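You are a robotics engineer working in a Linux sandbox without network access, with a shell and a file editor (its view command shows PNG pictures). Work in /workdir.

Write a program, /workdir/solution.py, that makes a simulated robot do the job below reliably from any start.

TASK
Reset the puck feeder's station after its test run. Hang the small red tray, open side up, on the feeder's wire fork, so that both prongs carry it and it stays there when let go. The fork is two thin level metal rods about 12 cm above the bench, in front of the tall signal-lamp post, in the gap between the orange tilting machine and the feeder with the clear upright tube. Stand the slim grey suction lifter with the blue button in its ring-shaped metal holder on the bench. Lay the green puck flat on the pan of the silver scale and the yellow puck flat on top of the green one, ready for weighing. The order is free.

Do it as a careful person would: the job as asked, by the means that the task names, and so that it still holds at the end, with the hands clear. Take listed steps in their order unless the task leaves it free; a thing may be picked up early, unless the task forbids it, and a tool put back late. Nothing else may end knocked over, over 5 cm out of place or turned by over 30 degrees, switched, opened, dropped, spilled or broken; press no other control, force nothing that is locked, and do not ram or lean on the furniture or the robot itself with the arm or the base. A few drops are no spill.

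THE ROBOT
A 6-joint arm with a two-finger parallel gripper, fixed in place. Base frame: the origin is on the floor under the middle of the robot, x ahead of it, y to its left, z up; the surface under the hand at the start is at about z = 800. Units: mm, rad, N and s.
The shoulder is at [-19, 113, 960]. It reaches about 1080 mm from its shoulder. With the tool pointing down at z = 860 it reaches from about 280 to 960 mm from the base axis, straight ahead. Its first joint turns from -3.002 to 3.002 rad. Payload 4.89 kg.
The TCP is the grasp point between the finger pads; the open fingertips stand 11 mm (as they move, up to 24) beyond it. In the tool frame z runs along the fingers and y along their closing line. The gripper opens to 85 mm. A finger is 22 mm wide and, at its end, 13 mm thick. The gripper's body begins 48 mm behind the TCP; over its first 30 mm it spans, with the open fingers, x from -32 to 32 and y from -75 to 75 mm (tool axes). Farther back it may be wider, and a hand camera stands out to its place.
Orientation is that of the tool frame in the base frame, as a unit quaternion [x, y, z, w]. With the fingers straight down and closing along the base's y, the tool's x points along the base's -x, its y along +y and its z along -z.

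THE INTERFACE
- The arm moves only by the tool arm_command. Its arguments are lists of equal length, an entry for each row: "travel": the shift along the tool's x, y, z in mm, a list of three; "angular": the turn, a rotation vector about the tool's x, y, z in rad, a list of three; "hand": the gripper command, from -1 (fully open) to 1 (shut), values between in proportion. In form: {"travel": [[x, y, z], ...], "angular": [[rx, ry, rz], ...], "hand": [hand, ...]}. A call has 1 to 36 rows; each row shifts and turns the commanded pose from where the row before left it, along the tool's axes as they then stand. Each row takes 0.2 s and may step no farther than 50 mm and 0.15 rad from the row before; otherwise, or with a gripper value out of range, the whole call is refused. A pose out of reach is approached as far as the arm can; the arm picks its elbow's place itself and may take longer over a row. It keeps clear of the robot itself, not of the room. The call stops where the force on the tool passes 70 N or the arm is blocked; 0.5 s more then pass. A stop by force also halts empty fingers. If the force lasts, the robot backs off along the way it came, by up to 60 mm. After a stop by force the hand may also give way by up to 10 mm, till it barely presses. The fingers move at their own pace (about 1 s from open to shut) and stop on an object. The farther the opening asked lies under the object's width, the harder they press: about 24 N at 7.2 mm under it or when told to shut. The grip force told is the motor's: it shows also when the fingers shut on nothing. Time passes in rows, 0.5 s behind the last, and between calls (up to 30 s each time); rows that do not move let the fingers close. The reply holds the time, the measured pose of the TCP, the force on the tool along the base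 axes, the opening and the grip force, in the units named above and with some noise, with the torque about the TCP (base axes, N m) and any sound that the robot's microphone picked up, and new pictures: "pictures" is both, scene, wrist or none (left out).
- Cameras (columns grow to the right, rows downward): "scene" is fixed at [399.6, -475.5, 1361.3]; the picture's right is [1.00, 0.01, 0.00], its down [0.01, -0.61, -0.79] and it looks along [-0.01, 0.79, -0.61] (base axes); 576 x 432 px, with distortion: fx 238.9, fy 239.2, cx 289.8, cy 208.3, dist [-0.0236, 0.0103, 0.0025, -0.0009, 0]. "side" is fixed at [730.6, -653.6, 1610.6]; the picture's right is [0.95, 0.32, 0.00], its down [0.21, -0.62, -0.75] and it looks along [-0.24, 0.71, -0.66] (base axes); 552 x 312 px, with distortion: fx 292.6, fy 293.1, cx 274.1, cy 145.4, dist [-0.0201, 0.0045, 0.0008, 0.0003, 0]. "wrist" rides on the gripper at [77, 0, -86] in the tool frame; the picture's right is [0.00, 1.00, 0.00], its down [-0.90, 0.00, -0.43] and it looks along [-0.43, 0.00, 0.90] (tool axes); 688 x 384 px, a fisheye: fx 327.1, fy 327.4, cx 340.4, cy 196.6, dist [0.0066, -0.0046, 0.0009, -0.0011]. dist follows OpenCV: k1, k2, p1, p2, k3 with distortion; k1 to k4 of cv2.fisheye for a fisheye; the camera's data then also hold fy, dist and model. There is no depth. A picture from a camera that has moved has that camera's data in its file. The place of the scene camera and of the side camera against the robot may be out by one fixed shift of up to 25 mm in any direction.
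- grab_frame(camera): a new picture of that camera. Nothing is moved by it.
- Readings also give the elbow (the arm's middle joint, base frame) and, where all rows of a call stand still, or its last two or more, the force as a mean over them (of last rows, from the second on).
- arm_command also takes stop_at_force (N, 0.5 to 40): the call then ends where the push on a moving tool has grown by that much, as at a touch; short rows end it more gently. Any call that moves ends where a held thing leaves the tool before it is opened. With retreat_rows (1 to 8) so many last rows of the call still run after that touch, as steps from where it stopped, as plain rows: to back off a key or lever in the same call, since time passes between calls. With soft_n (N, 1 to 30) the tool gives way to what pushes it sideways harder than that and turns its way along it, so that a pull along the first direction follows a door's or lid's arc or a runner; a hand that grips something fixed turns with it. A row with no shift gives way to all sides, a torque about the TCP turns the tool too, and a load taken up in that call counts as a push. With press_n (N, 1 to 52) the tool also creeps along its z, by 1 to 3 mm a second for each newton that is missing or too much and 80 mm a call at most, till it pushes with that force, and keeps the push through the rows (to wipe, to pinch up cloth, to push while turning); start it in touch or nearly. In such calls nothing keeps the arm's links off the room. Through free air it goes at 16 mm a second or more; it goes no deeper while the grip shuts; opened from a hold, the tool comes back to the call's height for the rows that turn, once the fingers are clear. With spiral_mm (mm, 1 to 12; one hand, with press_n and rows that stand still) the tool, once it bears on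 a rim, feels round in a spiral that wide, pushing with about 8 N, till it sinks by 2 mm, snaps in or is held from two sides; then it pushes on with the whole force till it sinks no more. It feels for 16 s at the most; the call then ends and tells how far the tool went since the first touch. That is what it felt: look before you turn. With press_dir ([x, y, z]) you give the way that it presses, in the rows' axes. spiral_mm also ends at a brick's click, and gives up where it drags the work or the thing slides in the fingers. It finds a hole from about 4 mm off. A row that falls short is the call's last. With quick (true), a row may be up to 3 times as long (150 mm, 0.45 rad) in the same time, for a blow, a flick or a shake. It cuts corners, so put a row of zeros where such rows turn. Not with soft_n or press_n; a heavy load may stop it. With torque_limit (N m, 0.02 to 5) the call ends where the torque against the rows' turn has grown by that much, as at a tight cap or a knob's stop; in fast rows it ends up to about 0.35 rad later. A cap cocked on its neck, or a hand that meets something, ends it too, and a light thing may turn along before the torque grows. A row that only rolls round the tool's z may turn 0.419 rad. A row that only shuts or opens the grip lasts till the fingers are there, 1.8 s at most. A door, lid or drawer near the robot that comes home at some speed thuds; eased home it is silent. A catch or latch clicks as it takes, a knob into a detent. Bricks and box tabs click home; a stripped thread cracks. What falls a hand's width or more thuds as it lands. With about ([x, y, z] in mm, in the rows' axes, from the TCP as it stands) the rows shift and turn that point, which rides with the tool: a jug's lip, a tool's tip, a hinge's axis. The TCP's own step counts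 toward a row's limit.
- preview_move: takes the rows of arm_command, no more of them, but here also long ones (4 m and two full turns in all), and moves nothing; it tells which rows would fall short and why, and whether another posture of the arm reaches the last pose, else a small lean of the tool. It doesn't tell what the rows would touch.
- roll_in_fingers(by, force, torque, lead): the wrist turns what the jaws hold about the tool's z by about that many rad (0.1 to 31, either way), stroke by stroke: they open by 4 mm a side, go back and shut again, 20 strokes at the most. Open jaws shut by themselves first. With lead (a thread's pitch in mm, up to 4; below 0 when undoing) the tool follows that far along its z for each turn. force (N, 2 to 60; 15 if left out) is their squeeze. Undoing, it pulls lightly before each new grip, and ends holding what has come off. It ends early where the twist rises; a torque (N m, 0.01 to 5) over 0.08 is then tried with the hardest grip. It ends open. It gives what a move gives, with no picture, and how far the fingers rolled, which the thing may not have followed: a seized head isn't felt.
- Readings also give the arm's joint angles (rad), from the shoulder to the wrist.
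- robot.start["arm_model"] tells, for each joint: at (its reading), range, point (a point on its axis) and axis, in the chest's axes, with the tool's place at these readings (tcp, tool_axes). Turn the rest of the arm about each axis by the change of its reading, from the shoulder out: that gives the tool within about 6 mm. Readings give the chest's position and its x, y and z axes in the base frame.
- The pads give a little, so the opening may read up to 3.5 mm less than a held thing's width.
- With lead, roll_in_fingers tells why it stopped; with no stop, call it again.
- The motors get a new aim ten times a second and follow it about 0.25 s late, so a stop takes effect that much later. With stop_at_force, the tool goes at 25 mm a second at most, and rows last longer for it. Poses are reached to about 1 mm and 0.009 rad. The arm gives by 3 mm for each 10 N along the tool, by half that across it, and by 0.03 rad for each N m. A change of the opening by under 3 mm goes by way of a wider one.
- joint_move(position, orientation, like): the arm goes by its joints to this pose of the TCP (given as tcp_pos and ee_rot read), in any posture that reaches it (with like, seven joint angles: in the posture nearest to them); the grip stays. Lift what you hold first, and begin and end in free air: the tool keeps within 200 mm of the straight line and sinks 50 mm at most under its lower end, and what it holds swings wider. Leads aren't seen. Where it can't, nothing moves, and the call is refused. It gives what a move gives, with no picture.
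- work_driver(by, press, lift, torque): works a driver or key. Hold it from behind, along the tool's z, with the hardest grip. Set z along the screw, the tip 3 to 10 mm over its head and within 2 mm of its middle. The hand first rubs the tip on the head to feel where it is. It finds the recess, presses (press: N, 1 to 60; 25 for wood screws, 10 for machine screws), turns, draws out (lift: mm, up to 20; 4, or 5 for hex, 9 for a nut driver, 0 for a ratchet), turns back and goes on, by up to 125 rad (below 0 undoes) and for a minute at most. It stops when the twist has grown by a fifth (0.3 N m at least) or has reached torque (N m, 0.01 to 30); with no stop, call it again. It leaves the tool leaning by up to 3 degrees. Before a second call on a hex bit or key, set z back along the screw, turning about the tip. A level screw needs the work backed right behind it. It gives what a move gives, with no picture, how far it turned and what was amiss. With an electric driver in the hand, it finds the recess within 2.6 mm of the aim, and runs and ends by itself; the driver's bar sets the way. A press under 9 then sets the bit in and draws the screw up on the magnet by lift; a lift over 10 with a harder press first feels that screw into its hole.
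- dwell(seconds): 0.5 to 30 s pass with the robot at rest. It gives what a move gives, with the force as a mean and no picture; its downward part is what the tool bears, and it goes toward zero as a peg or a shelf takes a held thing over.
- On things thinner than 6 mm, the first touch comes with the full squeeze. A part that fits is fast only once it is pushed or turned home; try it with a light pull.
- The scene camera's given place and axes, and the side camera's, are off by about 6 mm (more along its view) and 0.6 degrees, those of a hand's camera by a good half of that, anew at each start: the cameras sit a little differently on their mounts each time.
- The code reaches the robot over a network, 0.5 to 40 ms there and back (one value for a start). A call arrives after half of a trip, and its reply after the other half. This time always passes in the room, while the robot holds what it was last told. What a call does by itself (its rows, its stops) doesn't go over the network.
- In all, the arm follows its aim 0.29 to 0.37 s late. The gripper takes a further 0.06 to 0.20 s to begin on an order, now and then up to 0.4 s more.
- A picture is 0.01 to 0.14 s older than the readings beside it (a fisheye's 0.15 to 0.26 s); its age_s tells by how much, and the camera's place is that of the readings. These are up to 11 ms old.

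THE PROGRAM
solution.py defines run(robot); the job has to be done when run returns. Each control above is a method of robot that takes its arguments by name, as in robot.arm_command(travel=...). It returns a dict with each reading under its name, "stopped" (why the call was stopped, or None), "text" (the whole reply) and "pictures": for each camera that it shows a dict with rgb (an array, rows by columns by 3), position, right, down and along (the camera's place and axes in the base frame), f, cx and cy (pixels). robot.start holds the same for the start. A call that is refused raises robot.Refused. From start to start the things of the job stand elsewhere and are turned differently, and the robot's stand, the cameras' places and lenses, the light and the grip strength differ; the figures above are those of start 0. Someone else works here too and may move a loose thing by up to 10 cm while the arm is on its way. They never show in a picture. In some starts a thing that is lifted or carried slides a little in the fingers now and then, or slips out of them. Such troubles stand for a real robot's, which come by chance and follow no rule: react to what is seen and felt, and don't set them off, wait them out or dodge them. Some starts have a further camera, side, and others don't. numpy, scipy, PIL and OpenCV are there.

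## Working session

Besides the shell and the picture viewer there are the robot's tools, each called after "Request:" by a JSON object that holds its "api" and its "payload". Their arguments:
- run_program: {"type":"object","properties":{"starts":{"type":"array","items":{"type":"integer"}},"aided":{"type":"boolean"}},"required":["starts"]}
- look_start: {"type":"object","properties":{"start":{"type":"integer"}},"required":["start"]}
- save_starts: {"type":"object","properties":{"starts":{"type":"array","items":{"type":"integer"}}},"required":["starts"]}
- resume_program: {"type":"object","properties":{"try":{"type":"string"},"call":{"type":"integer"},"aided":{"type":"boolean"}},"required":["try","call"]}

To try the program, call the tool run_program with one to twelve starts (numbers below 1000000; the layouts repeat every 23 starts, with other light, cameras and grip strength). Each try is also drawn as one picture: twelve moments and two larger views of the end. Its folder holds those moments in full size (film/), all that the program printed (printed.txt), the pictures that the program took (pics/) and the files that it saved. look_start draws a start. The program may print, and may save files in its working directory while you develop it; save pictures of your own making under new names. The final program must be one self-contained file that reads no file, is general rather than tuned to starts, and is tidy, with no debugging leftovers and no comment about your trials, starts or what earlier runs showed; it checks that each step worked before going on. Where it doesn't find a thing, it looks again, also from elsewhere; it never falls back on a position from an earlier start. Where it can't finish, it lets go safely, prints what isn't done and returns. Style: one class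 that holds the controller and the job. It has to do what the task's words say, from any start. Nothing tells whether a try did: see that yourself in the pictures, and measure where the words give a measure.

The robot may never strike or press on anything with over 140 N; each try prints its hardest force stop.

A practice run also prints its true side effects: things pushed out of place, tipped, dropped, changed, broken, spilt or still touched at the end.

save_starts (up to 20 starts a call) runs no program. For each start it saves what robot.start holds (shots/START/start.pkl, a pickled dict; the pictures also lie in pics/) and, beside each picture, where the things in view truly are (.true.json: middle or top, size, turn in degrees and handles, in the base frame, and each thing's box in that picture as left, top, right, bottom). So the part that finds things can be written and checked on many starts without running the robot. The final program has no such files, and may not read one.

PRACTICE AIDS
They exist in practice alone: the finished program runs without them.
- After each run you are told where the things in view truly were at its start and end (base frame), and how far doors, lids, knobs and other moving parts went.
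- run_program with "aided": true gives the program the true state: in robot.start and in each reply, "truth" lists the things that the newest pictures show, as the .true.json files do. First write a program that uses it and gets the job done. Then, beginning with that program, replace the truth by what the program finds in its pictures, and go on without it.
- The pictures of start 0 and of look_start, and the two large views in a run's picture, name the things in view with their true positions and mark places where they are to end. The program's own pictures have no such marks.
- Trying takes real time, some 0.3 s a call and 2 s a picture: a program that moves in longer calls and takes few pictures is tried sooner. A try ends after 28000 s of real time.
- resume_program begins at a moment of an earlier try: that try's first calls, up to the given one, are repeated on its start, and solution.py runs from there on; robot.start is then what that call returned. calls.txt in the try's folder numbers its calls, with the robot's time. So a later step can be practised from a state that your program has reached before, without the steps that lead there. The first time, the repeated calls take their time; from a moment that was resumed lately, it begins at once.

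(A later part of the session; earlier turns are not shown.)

Request:
{"api": "run_program", "payload": {"starts": [110,111,112,113,114,115,116,117,118,119,120,121]}}

```text
start 110: the program ran to its end; ended at 296 s after 253 calls; force stops 0; side effects: none; picture: runs/023_start110/film.png
truly, at the start (base frame, mm): catch tray middle [679.0, 110.0, 817.0], turned -8.0 degrees; tray fork under the feeder outlet top [611.0, 605.0, 925.0], turned 0.0 degrees; suction lifter middle [675.0, -80.0, 864.0], turned 170.0 degrees; lifter holder top [735.0, -170.0, 842.0], turned 0.0 degrees; puck middle [845.0, 5.0, 810.0], turned -58.0 degrees; bench scale pan top [345.0, -149.0, 818.0], turned 0.0 degrees; puck middle [674.0, 229.0, 810.0], turned 127.0 degrees; lifter button middle [675.0, -80.0, 931.0], slid to -0.0 (shut 0.0, open 2.0); orange cradle middle [474.0, 469.0, 1057.0], turned to 41.0 degrees (shut -45.0, open 45.0)
truly, at the end (base frame, mm): catch tray middle [616.0, 601.0, 942.0], turned 6.0 degrees; tray fork under the feeder outlet top [611.0, 605.0, 925.0], turned 0.0 degrees; suction lifter middle [736.0, -171.0, 872.0], turned 170.0 degrees; lifter holder top [735.0, -170.0, 842.0], turned 0.0 degrees; puck middle [346.0, -150.0, 828.0], turned -58.0 degrees; bench scale pan top [345.0, -149.0, 818.0], turned 0.0 degrees; puck middle [345.0, -150.0, 848.0], turned 127.0 degrees; lifter button middle [736.0, -171.0, 939.0], slid to -0.0 (shut 0.0, open 2.0); orange cradle middle [474.0, 469.0, 1057.0], turned to 41.0 degrees (shut -45.0, open 45.0); box middle [966.0, 120.0, 996.0], turned 1.0 degrees; square block middle [580.0, -157.0, 814.0], turned -3.0 degrees; square block middle [520.0, -157.0, 814.0], turned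 11.0 degrees; square block middle [640.0, -157.0, 814.0], turned 6.0 degrees
truly, parts that move: lifter button slides from 0 (shut) to 2 (open) mm: -0 at the start, -0 to -0 on the way, -0 at the end; orange cradle turns from -45 (shut) to 45 (open) degrees: 41 at the start, 41 to 41 on the way, 41 at the end; pendant feed key slides from 0 (shut) to 2 (open) mm: -0 at the start, -0 to -0 on the way, -0 at the end; scan key slides from 0 (shut) to 2 (open) mm: -0 at the start, -0 to -0 on the way, -0 at the end; mode switch turns from -35 (shut) to 35 (open) degrees: 35 at the start, 35 to 35 on the way, 35 at the end; clear key slides from 0 (shut) to 2 (open) mm: -0 at the start, -0 to -0 on the way, -0 at the end; bench scale tare button slides from 0 (shut) to 2 (open) mm: -0 at the start, -0 to -0 on the way, -0 at the end; pusher slides from 0 (shut) to 78 (open) mm: 0 at the start, 0 to 0 on the way, 0 at the end
done

start 111: the program ran to its end; ended at 1261 s after 1208 calls; force stops 0; side effects: none; picture: runs/023_start111/film.png
truly, at the start (base frame, mm): catch tray middle [413.0, 472.0, 817.0], turned -23.0 degrees; tray fork under the feeder outlet top [75.0, 789.0, 925.0], turned 45.0 degrees; suction lifter middle [564.0, 643.0, 864.0], turned -70.0 degrees; lifter holder top [711.0, 329.0, 842.0], turned 45.0 degrees; puck middle [621.0, 580.0, 810.0], turned 154.0 degrees; bench scale pan top [320.0, 168.0, 818.0], turned 45.0 degrees; puck middle [345.0, 664.0, 810.0], turned 110.0 degrees; orange cradle middle [74.0, 596.0, 1057.0], turned to 41.0 degrees (shut -45.0, open 45.0)
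truly, at the end (base frame, mm): catch tray middle [413.0, 472.0, 817.0], turned -23.0 degrees; tray fork under the feeder outlet top [75.0, 789.0, 925.0], turned 45.0 degrees; suction lifter middle [712.0, 329.0, 872.0], turned -70.0 degrees; lifter holder top [711.0, 329.0, 842.0], turned 45.0 degrees; puck middle [316.0, 167.0, 828.0], turned 126.0 degrees; bench scale pan top [320.0, 168.0, 818.0], turned 45.0 degrees; puck middle [315.0, 165.0, 848.0], turned 110.0 degrees; square block middle [492.0, 329.0, 814.0], turned 42.0 degrees; square block middle [449.0, 286.0, 814.0], turned 56.0 degrees; square block middle [534.0, 371.0, 814.0], turned 51.0 degrees; lifter button middle [712.0, 329.0, 939.0], slid to -0.0 (shut 0.0, open 2.0); block tray middle [513.0, 307.0, 808.0], turned 44.0 degrees; square block middle [535.0, 285.0, 814.0], turned 37.0 degrees; square block middle [493.0, 242.0, 814.0], turned 50.0 degrees; square block middle [578.0, 327.0, 814.0], turned 47.0 degrees; orange cradle middle [74.0, 596.0, 1057.0], turned to 41.0 degrees (shut -45.0, open 45.0)
truly, parts that move: orange cradle turns from -45 (shut) to 45 (open) degrees: 41 at the start, 41 to 41 on the way, 41 at the end; bench scale tare button slides from 0 (shut) to 2 (open) mm: -0 at the start, -0 to -0 on the way, -0 at the end; lifter button slides from 0 (shut) to 2 (open) mm: -0 at the start, -0 to -0 on the way, -0 at the end; pendant feed key slides from 0 (shut) to 2 (open) mm: -0 at the start, -0 to -0 on the way, -0 at the end; scan key slides from 0 (shut) to 2 (open) mm: -0 at the start, -0 to -0 on the way, -0 at the end; mode switch turns from -35 (shut) to 35 (open) degrees: 35 at the start, 35 to 35 on the way, 35 at the end; clear key slides from 0 (shut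) to 2 (open) mm: -0 at the start, -0 to -0 on the way, -0 at the end; pusher slides from 0 (shut) to 78 (open) mm: 0 at the start, 0 to 0 on the way, 0 at the end
trouble: the tray didn't stay in view
trouble: the tray didn't stay in view
trouble: the tray didn't stay in view
trouble: the fingers missed the green puck
trouble: the tray didn't stay in view
trouble: the tray didn't stay in view
trouble: the tray didn't stay in view
trouble: the tray didn't stay in view
trouble: the tray didn't stay in view
trouble: the tray didn't stay in view
trouble: the tray didn't stay in view
trouble: the tray didn't stay in view
trouble: the tray didn't stay in view
trouble: the tray didn't stay in view
trouble: the tray didn't stay in view
trouble: the tray didn't stay in view
not done: tray

start 112: the program ran to its end; ended at 390 s after 343 calls; force stops 0; side effects: none; picture: runs/023_start112/film.png
truly, at the start (base frame, mm): catch tray middle [627.0, 78.0, 817.0], turned 121.0 degrees; tray fork under the feeder outlet top [661.0, 555.0, 925.0], turned 0.0 degrees; suction lifter middle [763.0, 60.0, 864.0], turned -121.0 degrees; lifter holder top [785.0, -220.0, 842.0], turned 0.0 degrees; puck middle [786.0, 227.0, 810.0], turned 105.0 degrees; bench scale pan top [395.0, -212.0, 818.0], turned 0.0 degrees; puck middle [763.0, -51.0, 810.0], turned -11.0 degrees; lifter button middle [763.0, 60.0, 931.0], slid to -0.0 (shut 0.0, open 2.0)
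truly, at the end (base frame, mm): catch tray middle [660.0, 550.0, 942.0], turned -178.0 degrees; tray fork under the feeder outlet top [661.0, 555.0, 925.0], turned 0.0 degrees; suction lifter middle [785.0, -220.0, 872.0], turned -121.0 degrees; lifter holder top [785.0, -220.0, 842.0], turned 0.0 degrees; puck middle [393.0, -211.0, 828.0], turned 97.0 degrees; bench scale pan top [395.0, -212.0, 818.0], turned 0.0 degrees; puck middle [394.0, -211.0, 848.0], turned -8.0 degrees; lifter button middle [785.0, -220.0, 939.0], slid to -0.0 (shut 0.0, open 2.0); orange cradle middle [524.0, 419.0, 1057.0], turned to 41.0 degrees (shut -45.0, open 45.0); box middle [1016.0, 70.0, 996.0], turned 1.0 degrees; square block middle [630.0, -220.0, 814.0], turned -3.0 degrees; square block middle [570.0, -220.0, 814.0], turned 11.0 degrees
truly, parts that move: lifter button slides from 0 (shut) to 2 (open) mm: -0 at the start, -0 to -0 on the way, -0 at the end; orange cradle turns from -45 (shut) to 45 (open) degrees: 41 at the start, 41 to 41 on the way, 41 at the end; pendant feed key slides from 0 (shut) to 2 (open) mm: -0 at the start, -0 to -0 on the way, -0 at the end; scan key slides from 0 (shut) to 2 (open) mm: -0 at the start, -0 to -0 on the way, -0 at the end; mode switch turns from -35 (shut) to 35 (open) degrees: 35 at the start, 35 to 35 on the way, 35 at the end; clear key slides from 0 (shut) to 2 (open) mm: -0 at the start, -0 to -0 on the way, -0 at the end; bench scale tare button slides from 0 (shut) to 2 (open) mm: -0 at the start, -0 to -0 on the way, -0 at the end; pusher slides from 0 (shut) to 78 (open) mm: 0 at the start, 0 to 0 on the way, 0 at the end
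trouble: the green puck slipped out of the fingers
trouble: the green puck slipped out of the fingers
trouble: the fingers missed the green puck
done

start 113: the program ran to its end; ended at 293 s after 245 calls; force stops 0; side effects: none; picture: runs/023_start113/film.png
truly, at the start (base frame, mm): catch tray middle [668.0, 241.0, 817.0], turned -67.0 degrees; tray fork under the feeder outlet top [611.0, 705.0, 925.0], turned 0.0 degrees; suction lifter middle [789.0, 380.0, 864.0], turned -21.0 degrees; lifter holder top [735.0, -70.0, 842.0], turned 0.0 degrees; puck middle [678.0, 389.0, 810.0], turned 2.0 degrees; bench scale pan top [345.0, 94.0, 818.0], turned 0.0 degrees; puck middle [843.0, 228.0, 810.0], turned 134.0 degrees; orange cradle middle [474.0, 569.0, 1057.0], turned to 41.0 degrees (shut -45.0, open 45.0)
truly, at the end (base frame, mm): catch tray middle [613.0, 700.0, 942.0], turned 2.0 degrees; tray fork under the feeder outlet top [611.0, 705.0, 925.0], turned 0.0 degrees; suction lifter middle [736.0, -69.0, 872.0], turned -27.0 degrees; lifter holder top [735.0, -70.0, 842.0], turned 0.0 degrees; puck middle [345.0, 96.0, 828.0], turned 17.0 degrees; bench scale pan top [345.0, 94.0, 818.0], turned 0.0 degrees; puck middle [347.0, 97.0, 848.0], turned 104.0 degrees; square block middle [580.0, 86.0, 814.0], turned -3.0 degrees; square block middle [520.0, 86.0, 814.0], turned 11.0 degrees; square block middle [640.0, 86.0, 814.0], turned 6.0 degrees; lifter button middle [736.0, -69.0, 939.0], slid to -0.0 (shut 0.0, open 2.0); block tray middle [580.0, 56.0, 808.0], turned -1.0 degrees; square block middle [580.0, 24.0, 814.0], turned -8.0 degrees; square block middle [520.0, 24.0, 814.0], turned 5.0 degrees;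 square block middle [640.0, 24.0, 814.0], turned 2.0 degrees; orange cradle middle [474.0, 569.0, 1057.0], turned to 41.0 degrees (shut -45.0, open 45.0)
truly, parts that move: orange cradle turns from -45 (shut) to 45 (open) degrees: 41 at the start, 41 to 41 on the way, 41 at the end; bench scale tare button slides from 0 (shut) to 2 (open) mm: -0 at the start, -0 to -0 on the way, -0 at the end; lifter button slides from 0 (shut) to 2 (open) mm: -0 at the start, -0 to -0 on the way, -0 at the end; pendant feed key slides from 0 (shut) to 2 (open) mm: -0 at the start, -0 to -0 on the way, -0 at the end; scan key slides from 0 (shut) to 2 (open) mm: -0 at the start, -0 to -0 on the way, -0 at the end; mode switch turns from -35 (shut) to 35 (open) degrees: 35 at the start, 35 to 35 on the way, 35 at the end; clear key slides from 0 (shut) to 2 (open) mm: -0 at the start, -0 to -0 on the way, -0 at the end; pusher slides from 0 (shut) to 78 (open) mm: 0 at the start, 0 to 0 on the way, 0 at the end
done

start 114: the program ran to its end; ended at 313 s after 272 calls; force stops 0; side effects: none; picture: runs/023_start114/film.png
truly, at the start (base frame, mm): catch tray middle [430.0, 0.0, 817.0], turned 18.0 degrees; tray fork under the feeder outlet top [611.0, 505.0, 925.0], turned 0.0 degrees; suction lifter middle [793.0, -73.0, 864.0], turned -73.0 degrees; lifter holder top [735.0, -270.0, 842.0], turned 0.0 degrees; puck middle [655.0, 8.0, 810.0], turned 123.0 degrees; bench scale pan top [345.0, -203.0, 818.0], turned 0.0 degrees; puck middle [697.0, 168.0, 810.0], turned 37.0 degrees; square block middle [520.0, -211.0, 814.0], turned 11.0 degrees
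truly, at the end (base frame, mm): catch tray middle [612.0, 499.0, 942.0], turned 2.0 degrees; tray fork under the feeder outlet top [611.0, 505.0, 925.0], turned 0.0 degrees; suction lifter middle [735.0, -268.0, 872.0], turned -73.0 degrees; lifter holder top [735.0, -270.0, 842.0], turned 0.0 degrees; puck middle [345.0, -202.0, 828.0], turned 125.0 degrees; bench scale pan top [345.0, -203.0, 818.0], turned 0.0 degrees; puck middle [346.0, -200.0, 848.0], turned 37.0 degrees; lifter button middle [735.0, -268.0, 939.0], slid to -0.0 (shut 0.0, open 2.0); square block middle [580.0, -211.0, 814.0], turned -3.0 degrees; orange cradle middle [474.0, 369.0, 1057.0], turned to 41.0 degrees (shut -45.0, open 45.0); square block middle [520.0, -211.0, 814.0], turned 11.0 degrees; square block middle [640.0, -211.0, 814.0], turned 6.0 degrees; box middle [966.0, 20.0, 996.0], turned 1.0 degrees; block tray middle [580.0, -241.0, 808.0], turned -1.0 degrees; square block middle [580.0, -273.0, 814.0], turned -8.0 degrees; square block middle [520.0, -273.0, 814.0], turned 5.0 degrees
truly, parts that move: lifter button slides from 0 (shut) to 2 (open) mm: -0 at the start, -0 to -0 on the way, -0 at the end; orange cradle turns from -45 (shut) to 45 (open) degrees: 41 at the start, 41 to 41 on the way, 41 at the end; pendant feed key slides from 0 (shut) to 2 (open) mm: -0 at the start, -0 to -0 on the way, -0 at the end; scan key slides from 0 (shut) to 2 (open) mm: -0 at the start, -0 to -0 on the way, -0 at the end; mode switch turns from -35 (shut) to 35 (open) degrees: 35 at the start, 35 to 35 on the way, 35 at the end; clear key slides from 0 (shut) to 2 (open) mm: -0 at the start, -0 to -0 on the way, -0 at the end; bench scale tare button slides from 0 (shut) to 2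 (open) mm: -0 at the start, -0 to -0 on the way, -0 at the end; pusher slides from 0 (shut) to 78 (open) mm: 0 at the start, 0 to 0 on the way, 0 at the end
done

start 115: the program ran to its end; ended at 332 s after 279 calls; force stops 0; side effects: none; picture: runs/023_start115/film.png
truly, at the start (base frame, mm): catch tray middle [346.0, 27.0, 817.0], turned -52.0 degrees; tray fork under the feeder outlet top [611.0, 505.0, 925.0], turned 0.0 degrees; suction lifter middle [689.0, -114.0, 864.0], turned 88.0 degrees; lifter holder top [735.0, -270.0, 842.0], turned 0.0 degrees; puck middle [806.0, -17.0, 810.0], turned 162.0 degrees; bench scale pan top [345.0, -245.0, 818.0], turned 0.0 degrees; puck middle [799.0, 279.0, 810.0], turned 55.0 degrees; orange cradle middle [474.0, 369.0, 1057.0], turned to 41.0 degrees (shut -45.0, open 45.0)
truly, at the end (base frame, mm): catch tray middle [610.0, 502.0, 942.0], turned -175.0 degrees; tray fork under the feeder outlet top [611.0, 505.0, 925.0], turned 0.0 degrees; suction lifter middle [736.0, -270.0, 872.0], turned 89.0 degrees; lifter holder top [735.0, -270.0, 842.0], turned 0.0 degrees; puck middle [344.0, -245.0, 828.0], turned 161.0 degrees; bench scale pan top [345.0, -245.0, 818.0], turned 0.0 degrees; puck middle [344.0, -243.0, 848.0], turned 54.0 degrees; lifter button middle [736.0, -270.0, 939.0], slid to -0.0 (shut 0.0, open 2.0); orange cradle middle [474.0, 369.0, 1057.0], turned to 41.0 degrees (shut -45.0, open 45.0); box middle [966.0, 20.0, 996.0], turned 1.0 degrees; square block middle [580.0, -253.0, 814.0], turned -3.0 degrees; square block middle [520.0, -253.0, 814.0], turned 11.0 degrees; square block middle [640.0, -253.0, 814.0], turned 6.0 degrees
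truly, parts that move: orange cradle turns from -45 (shut) to 45 (open) degrees: 41 at the start, 41 to 41 on the way, 41 at the end; lifter button slides from 0 (shut) to 2 (open) mm: -0 at the start, -0 to -0 on the way, -0 at the end; pendant feed key slides from 0 (shut) to 2 (open) mm: -0 at the start, -0 to -0 on the way, -0 at the end; scan key slides from 0 (shut) to 2 (open) mm: -0 at the start, -0 to -0 on the way, -0 at the end; mode switch turns from -35 (shut) to 35 (open) degrees: 35 at the start, 35 to 35 on the way, 35 at the end; clear key slides from 0 (shut) to 2 (open) mm: -0 at the start, -0 to -0 on the way, -0 at the end; bench scale tare button slides from 0 (shut) to 2 (open) mm: -0 at the start, -0 to -0 on the way, -0 at the end; pusher slides from 0 (shut) to 78 (open) mm: 0 at the start, 0 to 0 on the way, 0 at the end
done

start 116: the program ran to its end; ended at 536 s after 457 calls; force stops 0; side effects: none; picture: runs/023_start116/film.png
truly, at the start (base frame, mm): catch tray middle [393.0, 383.0, 817.0], turned 167.0 degrees; tray fork under the feeder outlet top [75.0, 789.0, 925.0], turned 45.0 degrees; suction lifter middle [639.0, 488.0, 864.0], turned -55.0 degrees; lifter holder top [711.0, 329.0, 842.0], turned 45.0 degrees; puck middle [545.0, 681.0, 810.0], turned -155.0 degrees; bench scale pan top [406.0, 82.0, 818.0], turned 45.0 degrees; puck middle [444.0, 709.0, 810.0], turned 155.0 degrees; orange cradle middle [74.0, 596.0, 1057.0], turned to 41.0 degrees (shut -45.0, open 45.0); pusher middle [207.0, 921.0, 1055.0], slid to 0.0 (shut 0.0, open 78.0)
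truly, at the end (base frame, mm): catch tray middle [77.0, 785.0, 942.0], turned -131.0 degrees; tray fork under the feeder outlet top [75.0, 789.0, 925.0], turned 45.0 degrees; suction lifter middle [711.0, 328.0, 872.0], turned -55.0 degrees; lifter holder top [711.0, 329.0, 842.0], turned 45.0 degrees; puck middle [404.0, 82.0, 828.0], turned -158.0 degrees; bench scale pan top [406.0, 82.0, 818.0], turned 45.0 degrees; puck middle [404.0, 81.0, 848.0], turned 157.0 degrees; lifter button middle [711.0, 328.0, 939.0], slid to -0.0 (shut 0.0, open 2.0); orange cradle middle [74.0, 596.0, 1057.0], turned to 41.0 degrees (shut -45.0, open 45.0); square block middle [578.0, 242.0, 814.0], turned 42.0 degrees; square block middle [535.0, 200.0, 814.0], turned 56.0 degrees; square block middle [620.0, 285.0, 814.0], turned 51.0 degrees; box middle [669.0, 697.0, 996.0], turned 46.0 degrees; block tray middle [599.0, 221.0, 808.0], turned 44.0 degrees
truly, parts that move: orange cradle turns from -45 (shut) to 45 (open) degrees: 41 at the start, 41 to 41 on the way, 41 at the end; pusher slides from 0 (shut) to 78 (open) mm: 0 at the start, 0 to 0 on the way, 0 at the end; lifter button slides from 0 (shut) to 2 (open) mm: -0 at the start, -0 to -0 on the way, -0 at the end; bench scale tare button slides from 0 (shut) to 2 (open) mm: -0 at the start, -0 to -0 on the way, -0 at the end; pendant feed key slides from 0 (shut) to 2 (open) mm: -0 at the start, -0 to -0 on the way, -0 at the end; scan key slides from 0 (shut) to 2 (open) mm: -0 at the start, -0 to -0 on the way, -0 at the end; clear key slides from 0 (shut) to 2 (open) mm: -0 at the start, -0 to -0 on the way, -0 at the end; mode switch turns from -35 (shut) to 35 (open) degrees: 35 at the start, 35 to 35 on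 the way, 35 at the end
trouble: the fingers missed the tray
trouble: the green puck slipped out of the fingers
trouble: the green puck slipped out of the fingers
trouble: the green puck slipped out of the fingers
trouble: the green puck slipped out of the fingers
trouble: the green puck slipped out of the fingers
done

start 117: the program ran to its end; ended at 391 s after 317 calls; force stops 0; side effects: none; picture: runs/023_start117/film.png
truly, at the start (base frame, mm): catch tray middle [504.0, -85.0, 817.0], turned 105.0 degrees; tray fork under the feeder outlet top [661.0, 455.0, 925.0], turned 0.0 degrees; suction lifter middle [708.0, -209.0, 864.0], turned 88.0 degrees; lifter holder top [785.0, -320.0, 842.0], turned 0.0 degrees; puck middle [761.0, -127.0, 810.0], turned -44.0 degrees; bench scale pan top [395.0, -339.0, 818.0], turned 0.0 degrees; puck middle [755.0, 168.0, 810.0], turned 124.0 degrees; orange cradle middle [524.0, 319.0, 1057.0], turned to 41.0 degrees (shut -45.0, open 45.0)
truly, at the end (base frame, mm): catch tray middle [660.0, 455.0, 942.0], turned -178.0 degrees; tray fork under the feeder outlet top [661.0, 455.0, 925.0], turned 0.0 degrees; suction lifter middle [786.0, -319.0, 872.0], turned 89.0 degrees; lifter holder top [785.0, -320.0, 842.0], turned 0.0 degrees; puck middle [393.0, -338.0, 828.0], turned -40.0 degrees; bench scale pan top [395.0, -339.0, 818.0], turned 0.0 degrees; puck middle [393.0, -336.0, 848.0], turned 126.0 degrees; lifter button middle [786.0, -319.0, 939.0], slid to -0.0 (shut 0.0, open 2.0); orange cradle middle [524.0, 319.0, 1057.0], turned to 41.0 degrees (shut -45.0, open 45.0); box middle [1016.0, -30.0, 996.0], turned 1.0 degrees
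truly, parts that move: orange cradle turns from -45 (shut) to 45 (open) degrees: 41 at the start, 41 to 41 on the way, 41 at the end; lifter button slides from 0 (shut) to 2 (open) mm: -0 at the start, -0 to -0 on the way, -0 at the end; pendant feed key slides from 0 (shut) to 2 (open) mm: -0 at the start, -0 to -0 on the way, -0 at the end; scan key slides from 0 (shut) to 2 (open) mm: -0 at the start, -0 to -0 on the way, -0 at the end; mode switch turns from -35 (shut) to 35 (open) degrees: 35 at the start, 35 to 35 on the way, 35 at the end; clear key slides from 0 (shut) to 2 (open) mm: -0 at the start, -0 to -0 on the way, -0 at the end; bench scale tare button slides from 0 (shut) to 2 (open) mm: -0 at the start, -0 to -0 on the way, -0 at the end; pusher slides from 0 (shut) to 78 (open) mm: 0 at the start, 0 to 0 on the way, 0 at the end
trouble: the tray slipped out of the fingers
trouble: the tray slipped out of the fingers
trouble: the green puck slipped out of the fingers
done

start 118: the program ran to its end; ended at 326 s after 264 calls; force stops 0; side effects: none; picture: runs/023_start118/film.png
truly, at the start (base frame, mm): catch tray middle [402.0, -209.0, 817.0], turned 91.0 degrees; tray fork under the feeder outlet top [931.0, -75.0, 925.0], turned -45.0 degrees; suction lifter middle [726.0, -408.0, 864.0], turned 85.0 degrees; lifter holder top [471.0, -710.0, 842.0], turned -45.0 degrees; puck middle [776.0, -546.0, 810.0], turned -9.0 degrees; bench scale pan top [285.0, -344.0, 818.0], turned -45.0 degrees; puck middle [818.0, -338.0, 810.0], turned 118.0 degrees; bench scale tare button middle [250.0, -457.0, 819.0], slid to -0.0 (shut 0.0, open 2.0); bench scale middle [272.0, -357.0, 809.0], turned -45.0 degrees
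truly, at the end (base frame, mm): catch tray middle [926.0, -76.0, 942.0], turned 139.0 degrees; tray fork under the feeder outlet top [931.0, -75.0, 925.0], turned -45.0 degrees; suction lifter middle [471.0, -711.0, 872.0], turned 85.0 degrees; lifter holder top [471.0, -710.0, 842.0], turned -45.0 degrees; puck middle [285.0, -342.0, 828.0], turned -9.0 degrees; bench scale pan top [285.0, -344.0, 818.0], turned -45.0 degrees; puck middle [285.0, -341.0, 848.0], turned 118.0 degrees; lifter button middle [471.0, -711.0, 939.0], slid to -0.0 (shut 0.0, open 2.0); square block middle [446.0, -516.0, 814.0], turned -48.0 degrees; square block middle [403.0, -474.0, 814.0], turned -34.0 degrees; square block middle [488.0, -558.0, 814.0], turned -39.0 degrees; block tray middle [424.0, -537.0, 808.0], turned -46.0 degrees; orange cradle middle [738.0, -74.0, 1057.0], turned to 41.0 degrees (shut -45.0, open 45.0); square block middle [402.0, -560.0, 814.0], turned -53.0 degrees; square block middle [359.0, -517.0, 814.0], turned -40.0 degrees; square block middle [444.0, -602.0, 814.0], turned -43.0 degrees
truly, parts that move: bench scale tare button slides from 0 (shut) to 2 (open) mm: -0 at the start, -0 to -0 on the way, -0 at the end; orange cradle turns from -45 (shut) to 45 (open) degrees: 41 at the start, 41 to 41 on the way, 41 at the end; lifter button slides from 0 (shut) to 2 (open) mm: -0 at the start, -0 to -0 on the way, -0 at the end; pendant feed key slides from 0 (shut) to 2 (open) mm: -0 at the start, -0 to -0 on the way, -0 at the end; scan key slides from 0 (shut) to 2 (open) mm: -0 at the start, -0 to -0 on the way, -0 at the end; mode switch turns from -35 (shut) to 35 (open) degrees: 35 at the start, 35 to 35 on the way, 35 at the end; clear key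 slides from 0 (shut) to 2 (open) mm: -0 at the start, -0 to -0 on the way, -0 at the end; pusher slides from 0 (shut) to 78 (open) mm: 0 at the start, 0 to 0 on the way, 0 at the end
trouble: the fingers missed the tray
done

start 119: the program ran to its end; ended at 404 s after 329 calls; force stops 0; side effects: none; picture: runs/023_start119/film.png
truly, at the start (base frame, mm): catch tray middle [334.0, -263.0, 817.0], turned 41.0 degrees; tray fork under the feeder outlet top [860.0, -75.0, 925.0], turned -45.0 degrees; suction lifter middle [552.0, -494.0, 864.0], turned -96.0 degrees; lifter holder top [400.0, -711.0, 842.0], turned -45.0 degrees; puck middle [600.0, -648.0, 810.0], turned 75.0 degrees; bench scale pan top [156.0, -402.0, 818.0], turned -45.0 degrees; puck middle [764.0, -447.0, 810.0], turned -162.0 degrees; lifter button middle [552.0, -494.0, 931.0], slid to -0.0 (shut 0.0, open 2.0); square block middle [274.0, -532.0, 814.0], turned -34.0 degrees; bench scale middle [144.0, -415.0, 809.0], turned -45.0 degrees
truly, at the end (base frame, mm): catch tray middle [856.0, -79.0, 942.0], turned -42.0 degrees; tray fork under the feeder outlet top [860.0, -75.0, 925.0], turned -45.0 degrees; suction lifter middle [400.0, -711.0, 872.0], turned -96.0 degrees; lifter holder top [400.0, -711.0, 842.0], turned -45.0 degrees; puck middle [156.0, -401.0, 828.0], turned 77.0 degrees; bench scale pan top [156.0, -402.0, 818.0], turned -45.0 degrees; puck middle [156.0, -400.0, 848.0], turned 122.0 degrees; lifter button middle [400.0, -711.0, 939.0], slid to -0.0 (shut 0.0, open 2.0); orange cradle middle [667.0, -74.0, 1057.0], turned to 41.0 degrees (shut -45.0, open 45.0); square block middle [317.0, -574.0, 814.0], turned -48.0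 degrees; square block middle [274.0, -532.0, 814.0], turned -34.0 degrees; square block middle [359.0, -617.0, 814.0], turned -39.0 degrees; box middle [768.0, -669.0, 996.0], turned -44.0 degrees; block tray middle [296.0, -595.0, 808.0], turned -46.0 degrees
truly, parts that move: lifter button slides from 0 (shut) to 2 (open) mm: -0 at the start, -0 to -0 on the way, -0 at the end; orange cradle turns from -45 (shut) to 45 (open) degrees: 41 at the start, 41 to 41 on the way, 41 at the end; pendant feed key slides from 0 (shut) to 2 (open) mm: -0 at the start, -0 to -0 on the way, -0 at the end; scan key slides from 0 (shut) to 2 (open) mm: -0 at the start, -0 to -0 on the way, -0 at the end; mode switch turns from -35 (shut) to 35 (open) degrees: 35 at the start, 35 to 35 on the way, 35 at the end; clear key slides from 0 (shut) to 2 (open) mm: -0 at the start, -0 to -0 on the way, -0 at the end; bench scale tare button slides from 0 (shut) to 2 (open) mm: -0 at the start, -0 to -0 on the way, -0 at the end; pusher slides from 0 (shut) to 78 (open) mm: 0 at the start, 0 to 0 on the way, 0 at the end
trouble: the tray slipped out of the fingers
trouble: the fingers missed the green puck
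done

start 120: the program ran to its end; ended at 287 s after 244 calls; force stops 0; side effects: none; picture: runs/023_start120/film.png
truly, at the start (base frame, mm): catch tray middle [567.0, -306.0, 817.0], turned -163.0 degrees; tray fork under the feeder outlet top [931.0, -75.0, 925.0], turned -45.0 degrees; suction lifter middle [710.0, -373.0, 864.0], turned -83.0 degrees; lifter holder top [471.0, -710.0, 842.0], turned -45.0 degrees; puck middle [639.0, -426.0, 810.0], turned 173.0 degrees; bench scale pan top [335.0, -294.0, 818.0], turned -45.0 degrees; puck middle [743.0, -527.0, 810.0], turned 45.0 degrees; orange cradle middle [738.0, -74.0, 1057.0], turned to 41.0 degrees (shut -45.0, open 45.0)
truly, at the end (base frame, mm): catch tray middle [930.0, -76.0, 942.0], turned 137.0 degrees; tray fork under the feeder outlet top [931.0, -75.0, 925.0], turned -45.0 degrees; suction lifter middle [471.0, -710.0, 872.0], turned -83.0 degrees; lifter holder top [471.0, -710.0, 842.0], turned -45.0 degrees; puck middle [335.0, -293.0, 828.0], turned 174.0 degrees; bench scale pan top [335.0, -294.0, 818.0], turned -45.0 degrees; puck middle [336.0, -292.0, 848.0], turned 44.0 degrees; square block middle [496.0, -466.0, 814.0], turned -48.0 degrees; square block middle [453.0, -423.0, 814.0], turned -34.0 degrees; square block middle [538.0, -508.0, 814.0], turned -39.0 degrees; lifter button middle [471.0, -710.0, 939.0], slid to -0.0 (shut 0.0, open 2.0); square block middle [452.0, -510.0, 814.0], turned -53.0 degrees; block tray middle [475.0, -487.0, 808.0], turned -46.0 degrees; square block middle [410.0, -467.0, 814.0], turned -40.0 degrees; square block middle [494.0, -552.0, 814.0], turned -43.0 degrees; orange cradle middle [738.0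, -74.0, 1057.0], turned to 41.0 degrees (shut -45.0, open 45.0)
truly, parts that move: orange cradle turns from -45 (shut) to 45 (open) degrees: 41 at the start, 41 to 41 on the way, 41 at the end; lifter button slides from 0 (shut) to 2 (open) mm: -0 at the start, -0 to -0 on the way, -0 at the end; bench scale tare button slides from 0 (shut) to 2 (open) mm: -0 at the start, -0 to -0 on the way, -0 at the end; pendant feed key slides from 0 (shut) to 2 (open) mm: -0 at the start, -0 to -0 on the way, -0 at the end; scan key slides from 0 (shut) to 2 (open) mm: -0 at the start, -0 to -0 on the way, -0 at the end; mode switch turns from -35 (shut) to 35 (open) degrees: 35 at the start, 35 to 35 on the way, 35 at the end; clear key slides from 0 (shut) to 2 (open) mm: -0 at the start, -0 to -0 on the way, -0 at the end; stop button cap turns from 0 (shut) to 50 (open) degrees: -0 at the start, -0 to -0 on the way, -0 at the end
done

start 121: the program ran to its end; ended at 306 s after 259 calls; force stops 0; side effects: none; picture: runs/023_start121/film.png
truly, at the start (base frame, mm): catch tray middle [507.0, 190.0, 817.0], turned -173.0 degrees; tray fork under the feeder outlet top [711.0, 605.0, 925.0], turned 0.0 degrees; suction lifter middle [750.0, 18.0, 864.0], turned -38.0 degrees; lifter holder top [835.0, -170.0, 842.0], turned 0.0 degrees; puck middle [888.0, 93.0, 810.0], turned 54.0 degrees; bench scale pan top [445.0, -113.0, 818.0], turned 0.0 degrees; puck middle [782.0, 273.0, 810.0], turned -144.0 degrees; lifter button middle [750.0, 18.0, 931.0], slid to -0.0 (shut 0.0, open 2.0); bench scale middle [445.0, -131.0, 809.0], turned 0.0 degrees
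truly, at the end (base frame, mm): catch tray middle [714.0, 599.0, 942.0], turned -178.0 degrees; tray fork under the feeder outlet top [711.0, 605.0, 925.0], turned 0.0 degrees; suction lifter middle [835.0, -172.0, 872.0], turned -38.0 degrees; lifter holder top [835.0, -170.0, 842.0], turned 0.0 degrees; puck middle [443.0, -112.0, 828.0], turned 53.0 degrees; bench scale pan top [445.0, -113.0, 818.0], turned 0.0 degrees; puck middle [442.0, -112.0, 848.0], turned -144.0 degrees; lifter button middle [835.0, -172.0, 939.0], slid to -0.0 (shut 0.0, open 2.0); orange cradle middle [574.0, 469.0, 1057.0], turned to 41.0 degrees (shut -45.0, open 45.0); square block middle [680.0, -121.0, 814.0], turned -3.0 degrees; square block middle [620.0, -121.0, 814.0], turned 11.0 degrees; square block middle [740.0, -121.0, 814.0], turned 6.0 degrees; box middle [1066.0, 120.0, 996.0], turned 1.0 degrees; block tray middle [680.0, -151.0, 808.0], turned -1.0 degrees
truly, parts that move: lifter button slides from 0 (shut) to 2 (open) mm: -0 at the start, -0 to -0 on the way, -0 at the end; orange cradle turns from -45 (shut) to 45 (open) degrees: 41 at the start, 41 to 41 on the way, 41 at the end; pendant feed key slides from 0 (shut) to 2 (open) mm: -0 at the start, -0 to -0 on the way, -0 at the end; scan key slides from 0 (shut) to 2 (open) mm: -0 at the start, -0 to -0 on the way, -0 at the end; mode switch turns from -35 (shut) to 35 (open) degrees: 35 at the start, 35 to 35 on the way, 35 at the end; clear key slides from 0 (shut) to 2 (open) mm: -0 at the start, -0 to -0 on the way, -0 at the end; bench scale tare button slides from 0 (shut) to 2 (open) mm: -0 at the start, -0 to -0 on the way, -0 at the end; pusher slides from 0 (shut) to 78 (open) mm: 0 at the start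, 0 to 0 on the way, 0 at the end
done
```

```bash
cd /workdir; ls; cat dev/show.sh; W=200 dev/show.sh 023 111 | grep -v preview | head -80
```

```text
__pycache__
build.sh
cal.py
cal0.npy
cam.py
dev
grid.py
kin.py
mont.py
pics
runs
shots
solution.py
src
src_bak_1249
src_bak_1640
start0
tab.py
tab2.py
#!/bin/bash
# usage: show.sh run start [pattern] [context]
f=/workdir/runs/$1_start$2/log.txt
cut -c1-${W:-215} $f | sed 's/the force on the tool changed by as much as was asked; the commanded pose now lies.*/TOUCH/; s/; the commanded pose is.*//' | grep -E --no-group-separator -B${4:-0} -A${4:-0} "${3:-.}"
  44   42.3 note lifter pics 0 - 10 shares [0.59, 0.59] at [564.8 643.4 864.5] slant 0.0
  44   42.3 note yellow puck pics 0 - 10 shares [0.85, 0.85] at [344.6 663.7 810. ] slant 0.0
  44   42.3 note green puck pics 0 - 10 shares [0.99] at [621.2 579.9 810. ] slant 0.0
  44   42.3 note tray pics 0 - 10 shares [0.96] at [413.5 472.4 817.5] slant 0.0
  44   42.3 note scale pics 0 - 10 shares [] at [332.1 156.  809. ] slant 0.0
  44   42.3 note block tray pics 0 - 10 shares [0.86] at [513.2 307.8 812.5] slant 0.0
  44   42.3 PICK lifter True
  49   51.6 note lifter pics 11 - 11 shares [0.54] at [564.1 643.4 864.5] slant 0.0
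  57   62.7 picked [ 225.5 -446.2  936.7    0.1   24.9] w 31.0 F [-0.4, 0.1, -1.7] 21.0 bias [ 0.6  0.6 -1.7] [ 0.3 -0.4 -0.1] share 0.66
  62   68.6 grip lifter pic 13 shares 1 [0.66] 0.66
  62   68.6      moved [-0.  -0.1 -0.4] [ 0.  -0.1  0. ] at [663.5 356.2 944.2] slant 0.1 | before: at [663.5 356.3 943.8] slant 0.1
  67   81.3 lower True dz 0.3 [ 124.1 -775.2  911.     0.1   24.9] F [0.8, 0.1, 0.3]
  69   85.7 released [  97.3 -775.1  966.9    0.1   24.9]
  78   93.6 note lifter pics 14 - 15 shares [0.66, 0.68] at [712.4 329.1 872.5] slant 0.0
  86  103.6 fork [ 74.3 787.4 925. ]  mount [ 4.   1.3 -9.8]
  86  103.6 PICK tray True
  91  111.5 note tray pics 18 - 18 shares [0.43, 0.14, 0.19] NOT FOUND
 100  119.1 note tray pics 19 - 20 shares [0.99] at [413.4 472.4 817.5] slant 0.0
 105  125.6 note tray pics 21 - 21 shares [0.42, 0.12, 0.19] NOT FOUND
 114  133.3 note tray pics 22 - 23 shares [1.0] at [413.6 472.4 817.5] slant 0.0
 119  139.8 note tray pics 24 - 24 shares [0.43, 0.13, 0.19] NOT FOUND
 128  147.8 note tray pics 25 - 26 shares [1.0] at [413.4 472.5 817.5] slant 0.0
 133  154.3 note tray pics 27 - 27 shares [0.42, 0.12, 0.18] NOT FOUND
 142  162.1 note tray pics 28 - 29 shares [1.0] at [413.3 472.3 817.5] slant 0.0
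 142  162.1 TROUBLE the tray didn't stay in view [ -50.9 -446.2 1016.7  -12.8   14.9] ['bring', 'pick', 'pick']
 152  172.1 note tray pics 30 - 31 shares [0.97] at [413.5 472.5 817.5] slant 0.0
 152  172.1 PICK tray True
 157  178.6 note tray pics 32 - 32 shares [0.42, 0.13, 0.19] NOT FOUND
 166  186.2 note tray pics 33 - 34 shares [1.0] at [413.5 472.3 817.5] slant 0.0
 171  192.7 note tray pics 35 - 35 shares [0.4, 0.1, 0.17] NOT FOUND
 180  200.4 note tray pics 36 - 37 shares [0.99] at [413.6 472.4 817.5] slant 0.0
 185  206.9 note tray pics 38 - 38 shares [0.4, 0.11, 0.21] NOT FOUND
 194  214.5 note tray pics 39 - 40 shares [0.99] at [413.4 472.2 817.5] slant 0.0
 199  221.0 note tray pics 41 - 41 shares [0.41, 0.1, 0.15] NOT FOUND
 208  228.6 note tray pics 42 - 43 shares [0.98] at [413.7 472.4 817.5] slant 0.0
 208  228.6 TROUBLE the tray didn't stay in view [ -49.9 -446.6 1017.2  -13.    15.2] ['bring', 'pick', 'pick']
 218  238.7 note tray pics 44 - 45 shares [0.95] at [413.4 472.5 817.5] slant 0.0
 218  238.7 PICK tray True
 223  245.0 note tray pics 46 - 46 shares [0.42, 0.13, 0.19] NOT FOUND
 232  252.6 note tray pics 47 - 48 shares [1.0] at [413.6 472.3 817.5] slant 0.0
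 237  259.0 note tray pics 49 - 49 shares [0.43, 0.1, 0.16] NOT FOUND
 246  266.6 note tray pics 50 - 51 shares [0.99] at [413.5 472.6 817.5] slant 0.0
 251  272.9 note tray pics 52 - 52 shares [0.41, 0.06, 0.18] NOT FOUND
 260  280.4 note tray pics 53 - 54 shares [0.99] at [413.4 472.2 817.5] slant 0.0
 265  287.0 note tray pics 55 - 55 shares [0.41, 0.12, 0.19] NOT FOUND
 274  294.6 note tray pics 56 - 57 shares [0.99] at [413.5 472.2 817.5] slant 0.0
 274  294.6 TROUBLE the tray didn't stay in view [ -50.7 -446.9 1017.5  -13.    14.9] ['bring', 'pick', 'pick']
 284  304.6 note tray pics 58 - 59 shares [0.92] at [413.4 472.5 817.5] slant 0.0
 293  312.9 note scale pics 60 - 61 shares [] at [330.8 154.9 809. ] slant 0.0
 293  312.9 PICK green puck True
 298  318.9 note green puck pics 62 - 62 shares [1.0] at [621.5 580.3 810. ] slant 0.0
 305  329.2 BAD GRIP w 0.0 0.75 [0. 0. 0.]
 307  332.6 TROUBLE the fingers missed the green puck [ 210.  -525.5  895.7  -15.3   20.2] ['bring', 'pick', 'pick']
 317  343.1 note green puck pics 63 - 64 shares [0.95] at [530.3 597.  810. ] slant 0.0
 326  352.5 note scale pics 65 - 66 shares [] at [330.5 154.6 809. ] slant 0.0
 326  352.5 PICK green puck True
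 331  358.4 note green puck pics 67 - 67 shares [1.0] at [531.  596.9 810. ] slant 0.0
 338  369.0 picked [ 186.6 -457.6  860.5  -15.1    0.1] w 53.5 F [-0.2, 0.5, -0.7] 20.5 bias [ 0.5  0.7 -2. ] [ 0.1  1.3 -0. ] share 1.00
 342  375.0 grip green puck pic 69 shares 1 [0.86] 0.86
 342  375.0      moved [1.1 0.3 2.7] [-0.3 -6.7 -0. ] at [316.8 167.4 853.9] slant 6.7 | before: at [316.4 167.  856.4] slant 0.6
 348  381.6 lower True dz 0.6 [-268.7 -611.5  844.   -44.8   -6.9] F [1.7, 0.7, 0.3]
 350  385.9 released [-263.5 -615.7  903.6  -44.8   -6.9]
 359  393.6 note green puck pics 70 - 71 shares [0.95] at [316.2 166.8 828. ] slant 0.0
 359  393.6 note scale pics 70 - 71 shares [] at [331.1 154.6 809. ] slant 0.0
 359  393.6 PICK yellow puck True
 364  400.2 note yellow puck pics 72 - 72 shares [0.92] at [344.7 664.7 810. ] slant 0.0
 373  412.8 picked [ 109.8 -275.4  862.3   15.   -10. ] w 53.4 F [0.2, -0.3, 0.2] 21.0 bias [ 0.5  0.2 -2.1] [ 0.  2. -0.] share 1.00
 377  418.8 grip yellow puck pic 74 shares 1 [1.0] 1.0
 377  418.8      moved [-0.5  0.1  0.6] [-0.  -0.8 -0. ] at [338.8 205.3 872.9] slant 0.8 | before: at [338.6 204.8 873.6] slant 0.5
 377  418.8 note green puck pics 74 - 74 shares [0.91] at [315.4 167.2 828. ] slant 0.0
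 382  425.7 lower True dz -0.6 [-269.7 -609.4  862.8   15.1  -10.6] F [-0.3, 0.5, 0.0]
 384  430.1 released [-259.6 -605.3  920.9   15.1  -11.1]
 393  438.1 note yellow puck pics 75 - 76 shares [0.99] at [315.2 165.7 848. ] slant 0.0
 393  438.1 PICK tray True
 398  445.8 note tray pics 77 - 77 shares [0.41, 0.12, 0.16] NOT FOUND
 407  453.4 note tray pics 78 - 79 shares [0.99] at [413.4 472.4 817.5] slant 0.0
 412  459.8 note tray pics 80 - 80 shares [0.41, 0.1, 0.18] NOT FOUND
 421  467.4 note tray pics 81 - 82 shares [1.0] at [413.3 472.4 817.5] slant 0.0
 426  473.9 note tray pics 83 - 83 shares [0.43, 0.09, 0.2] NOT FOUND
 435  481.5 note tray pics 84 - 85 shares [1.0] at [413.4 472.3 817.5] slant 0.0
```

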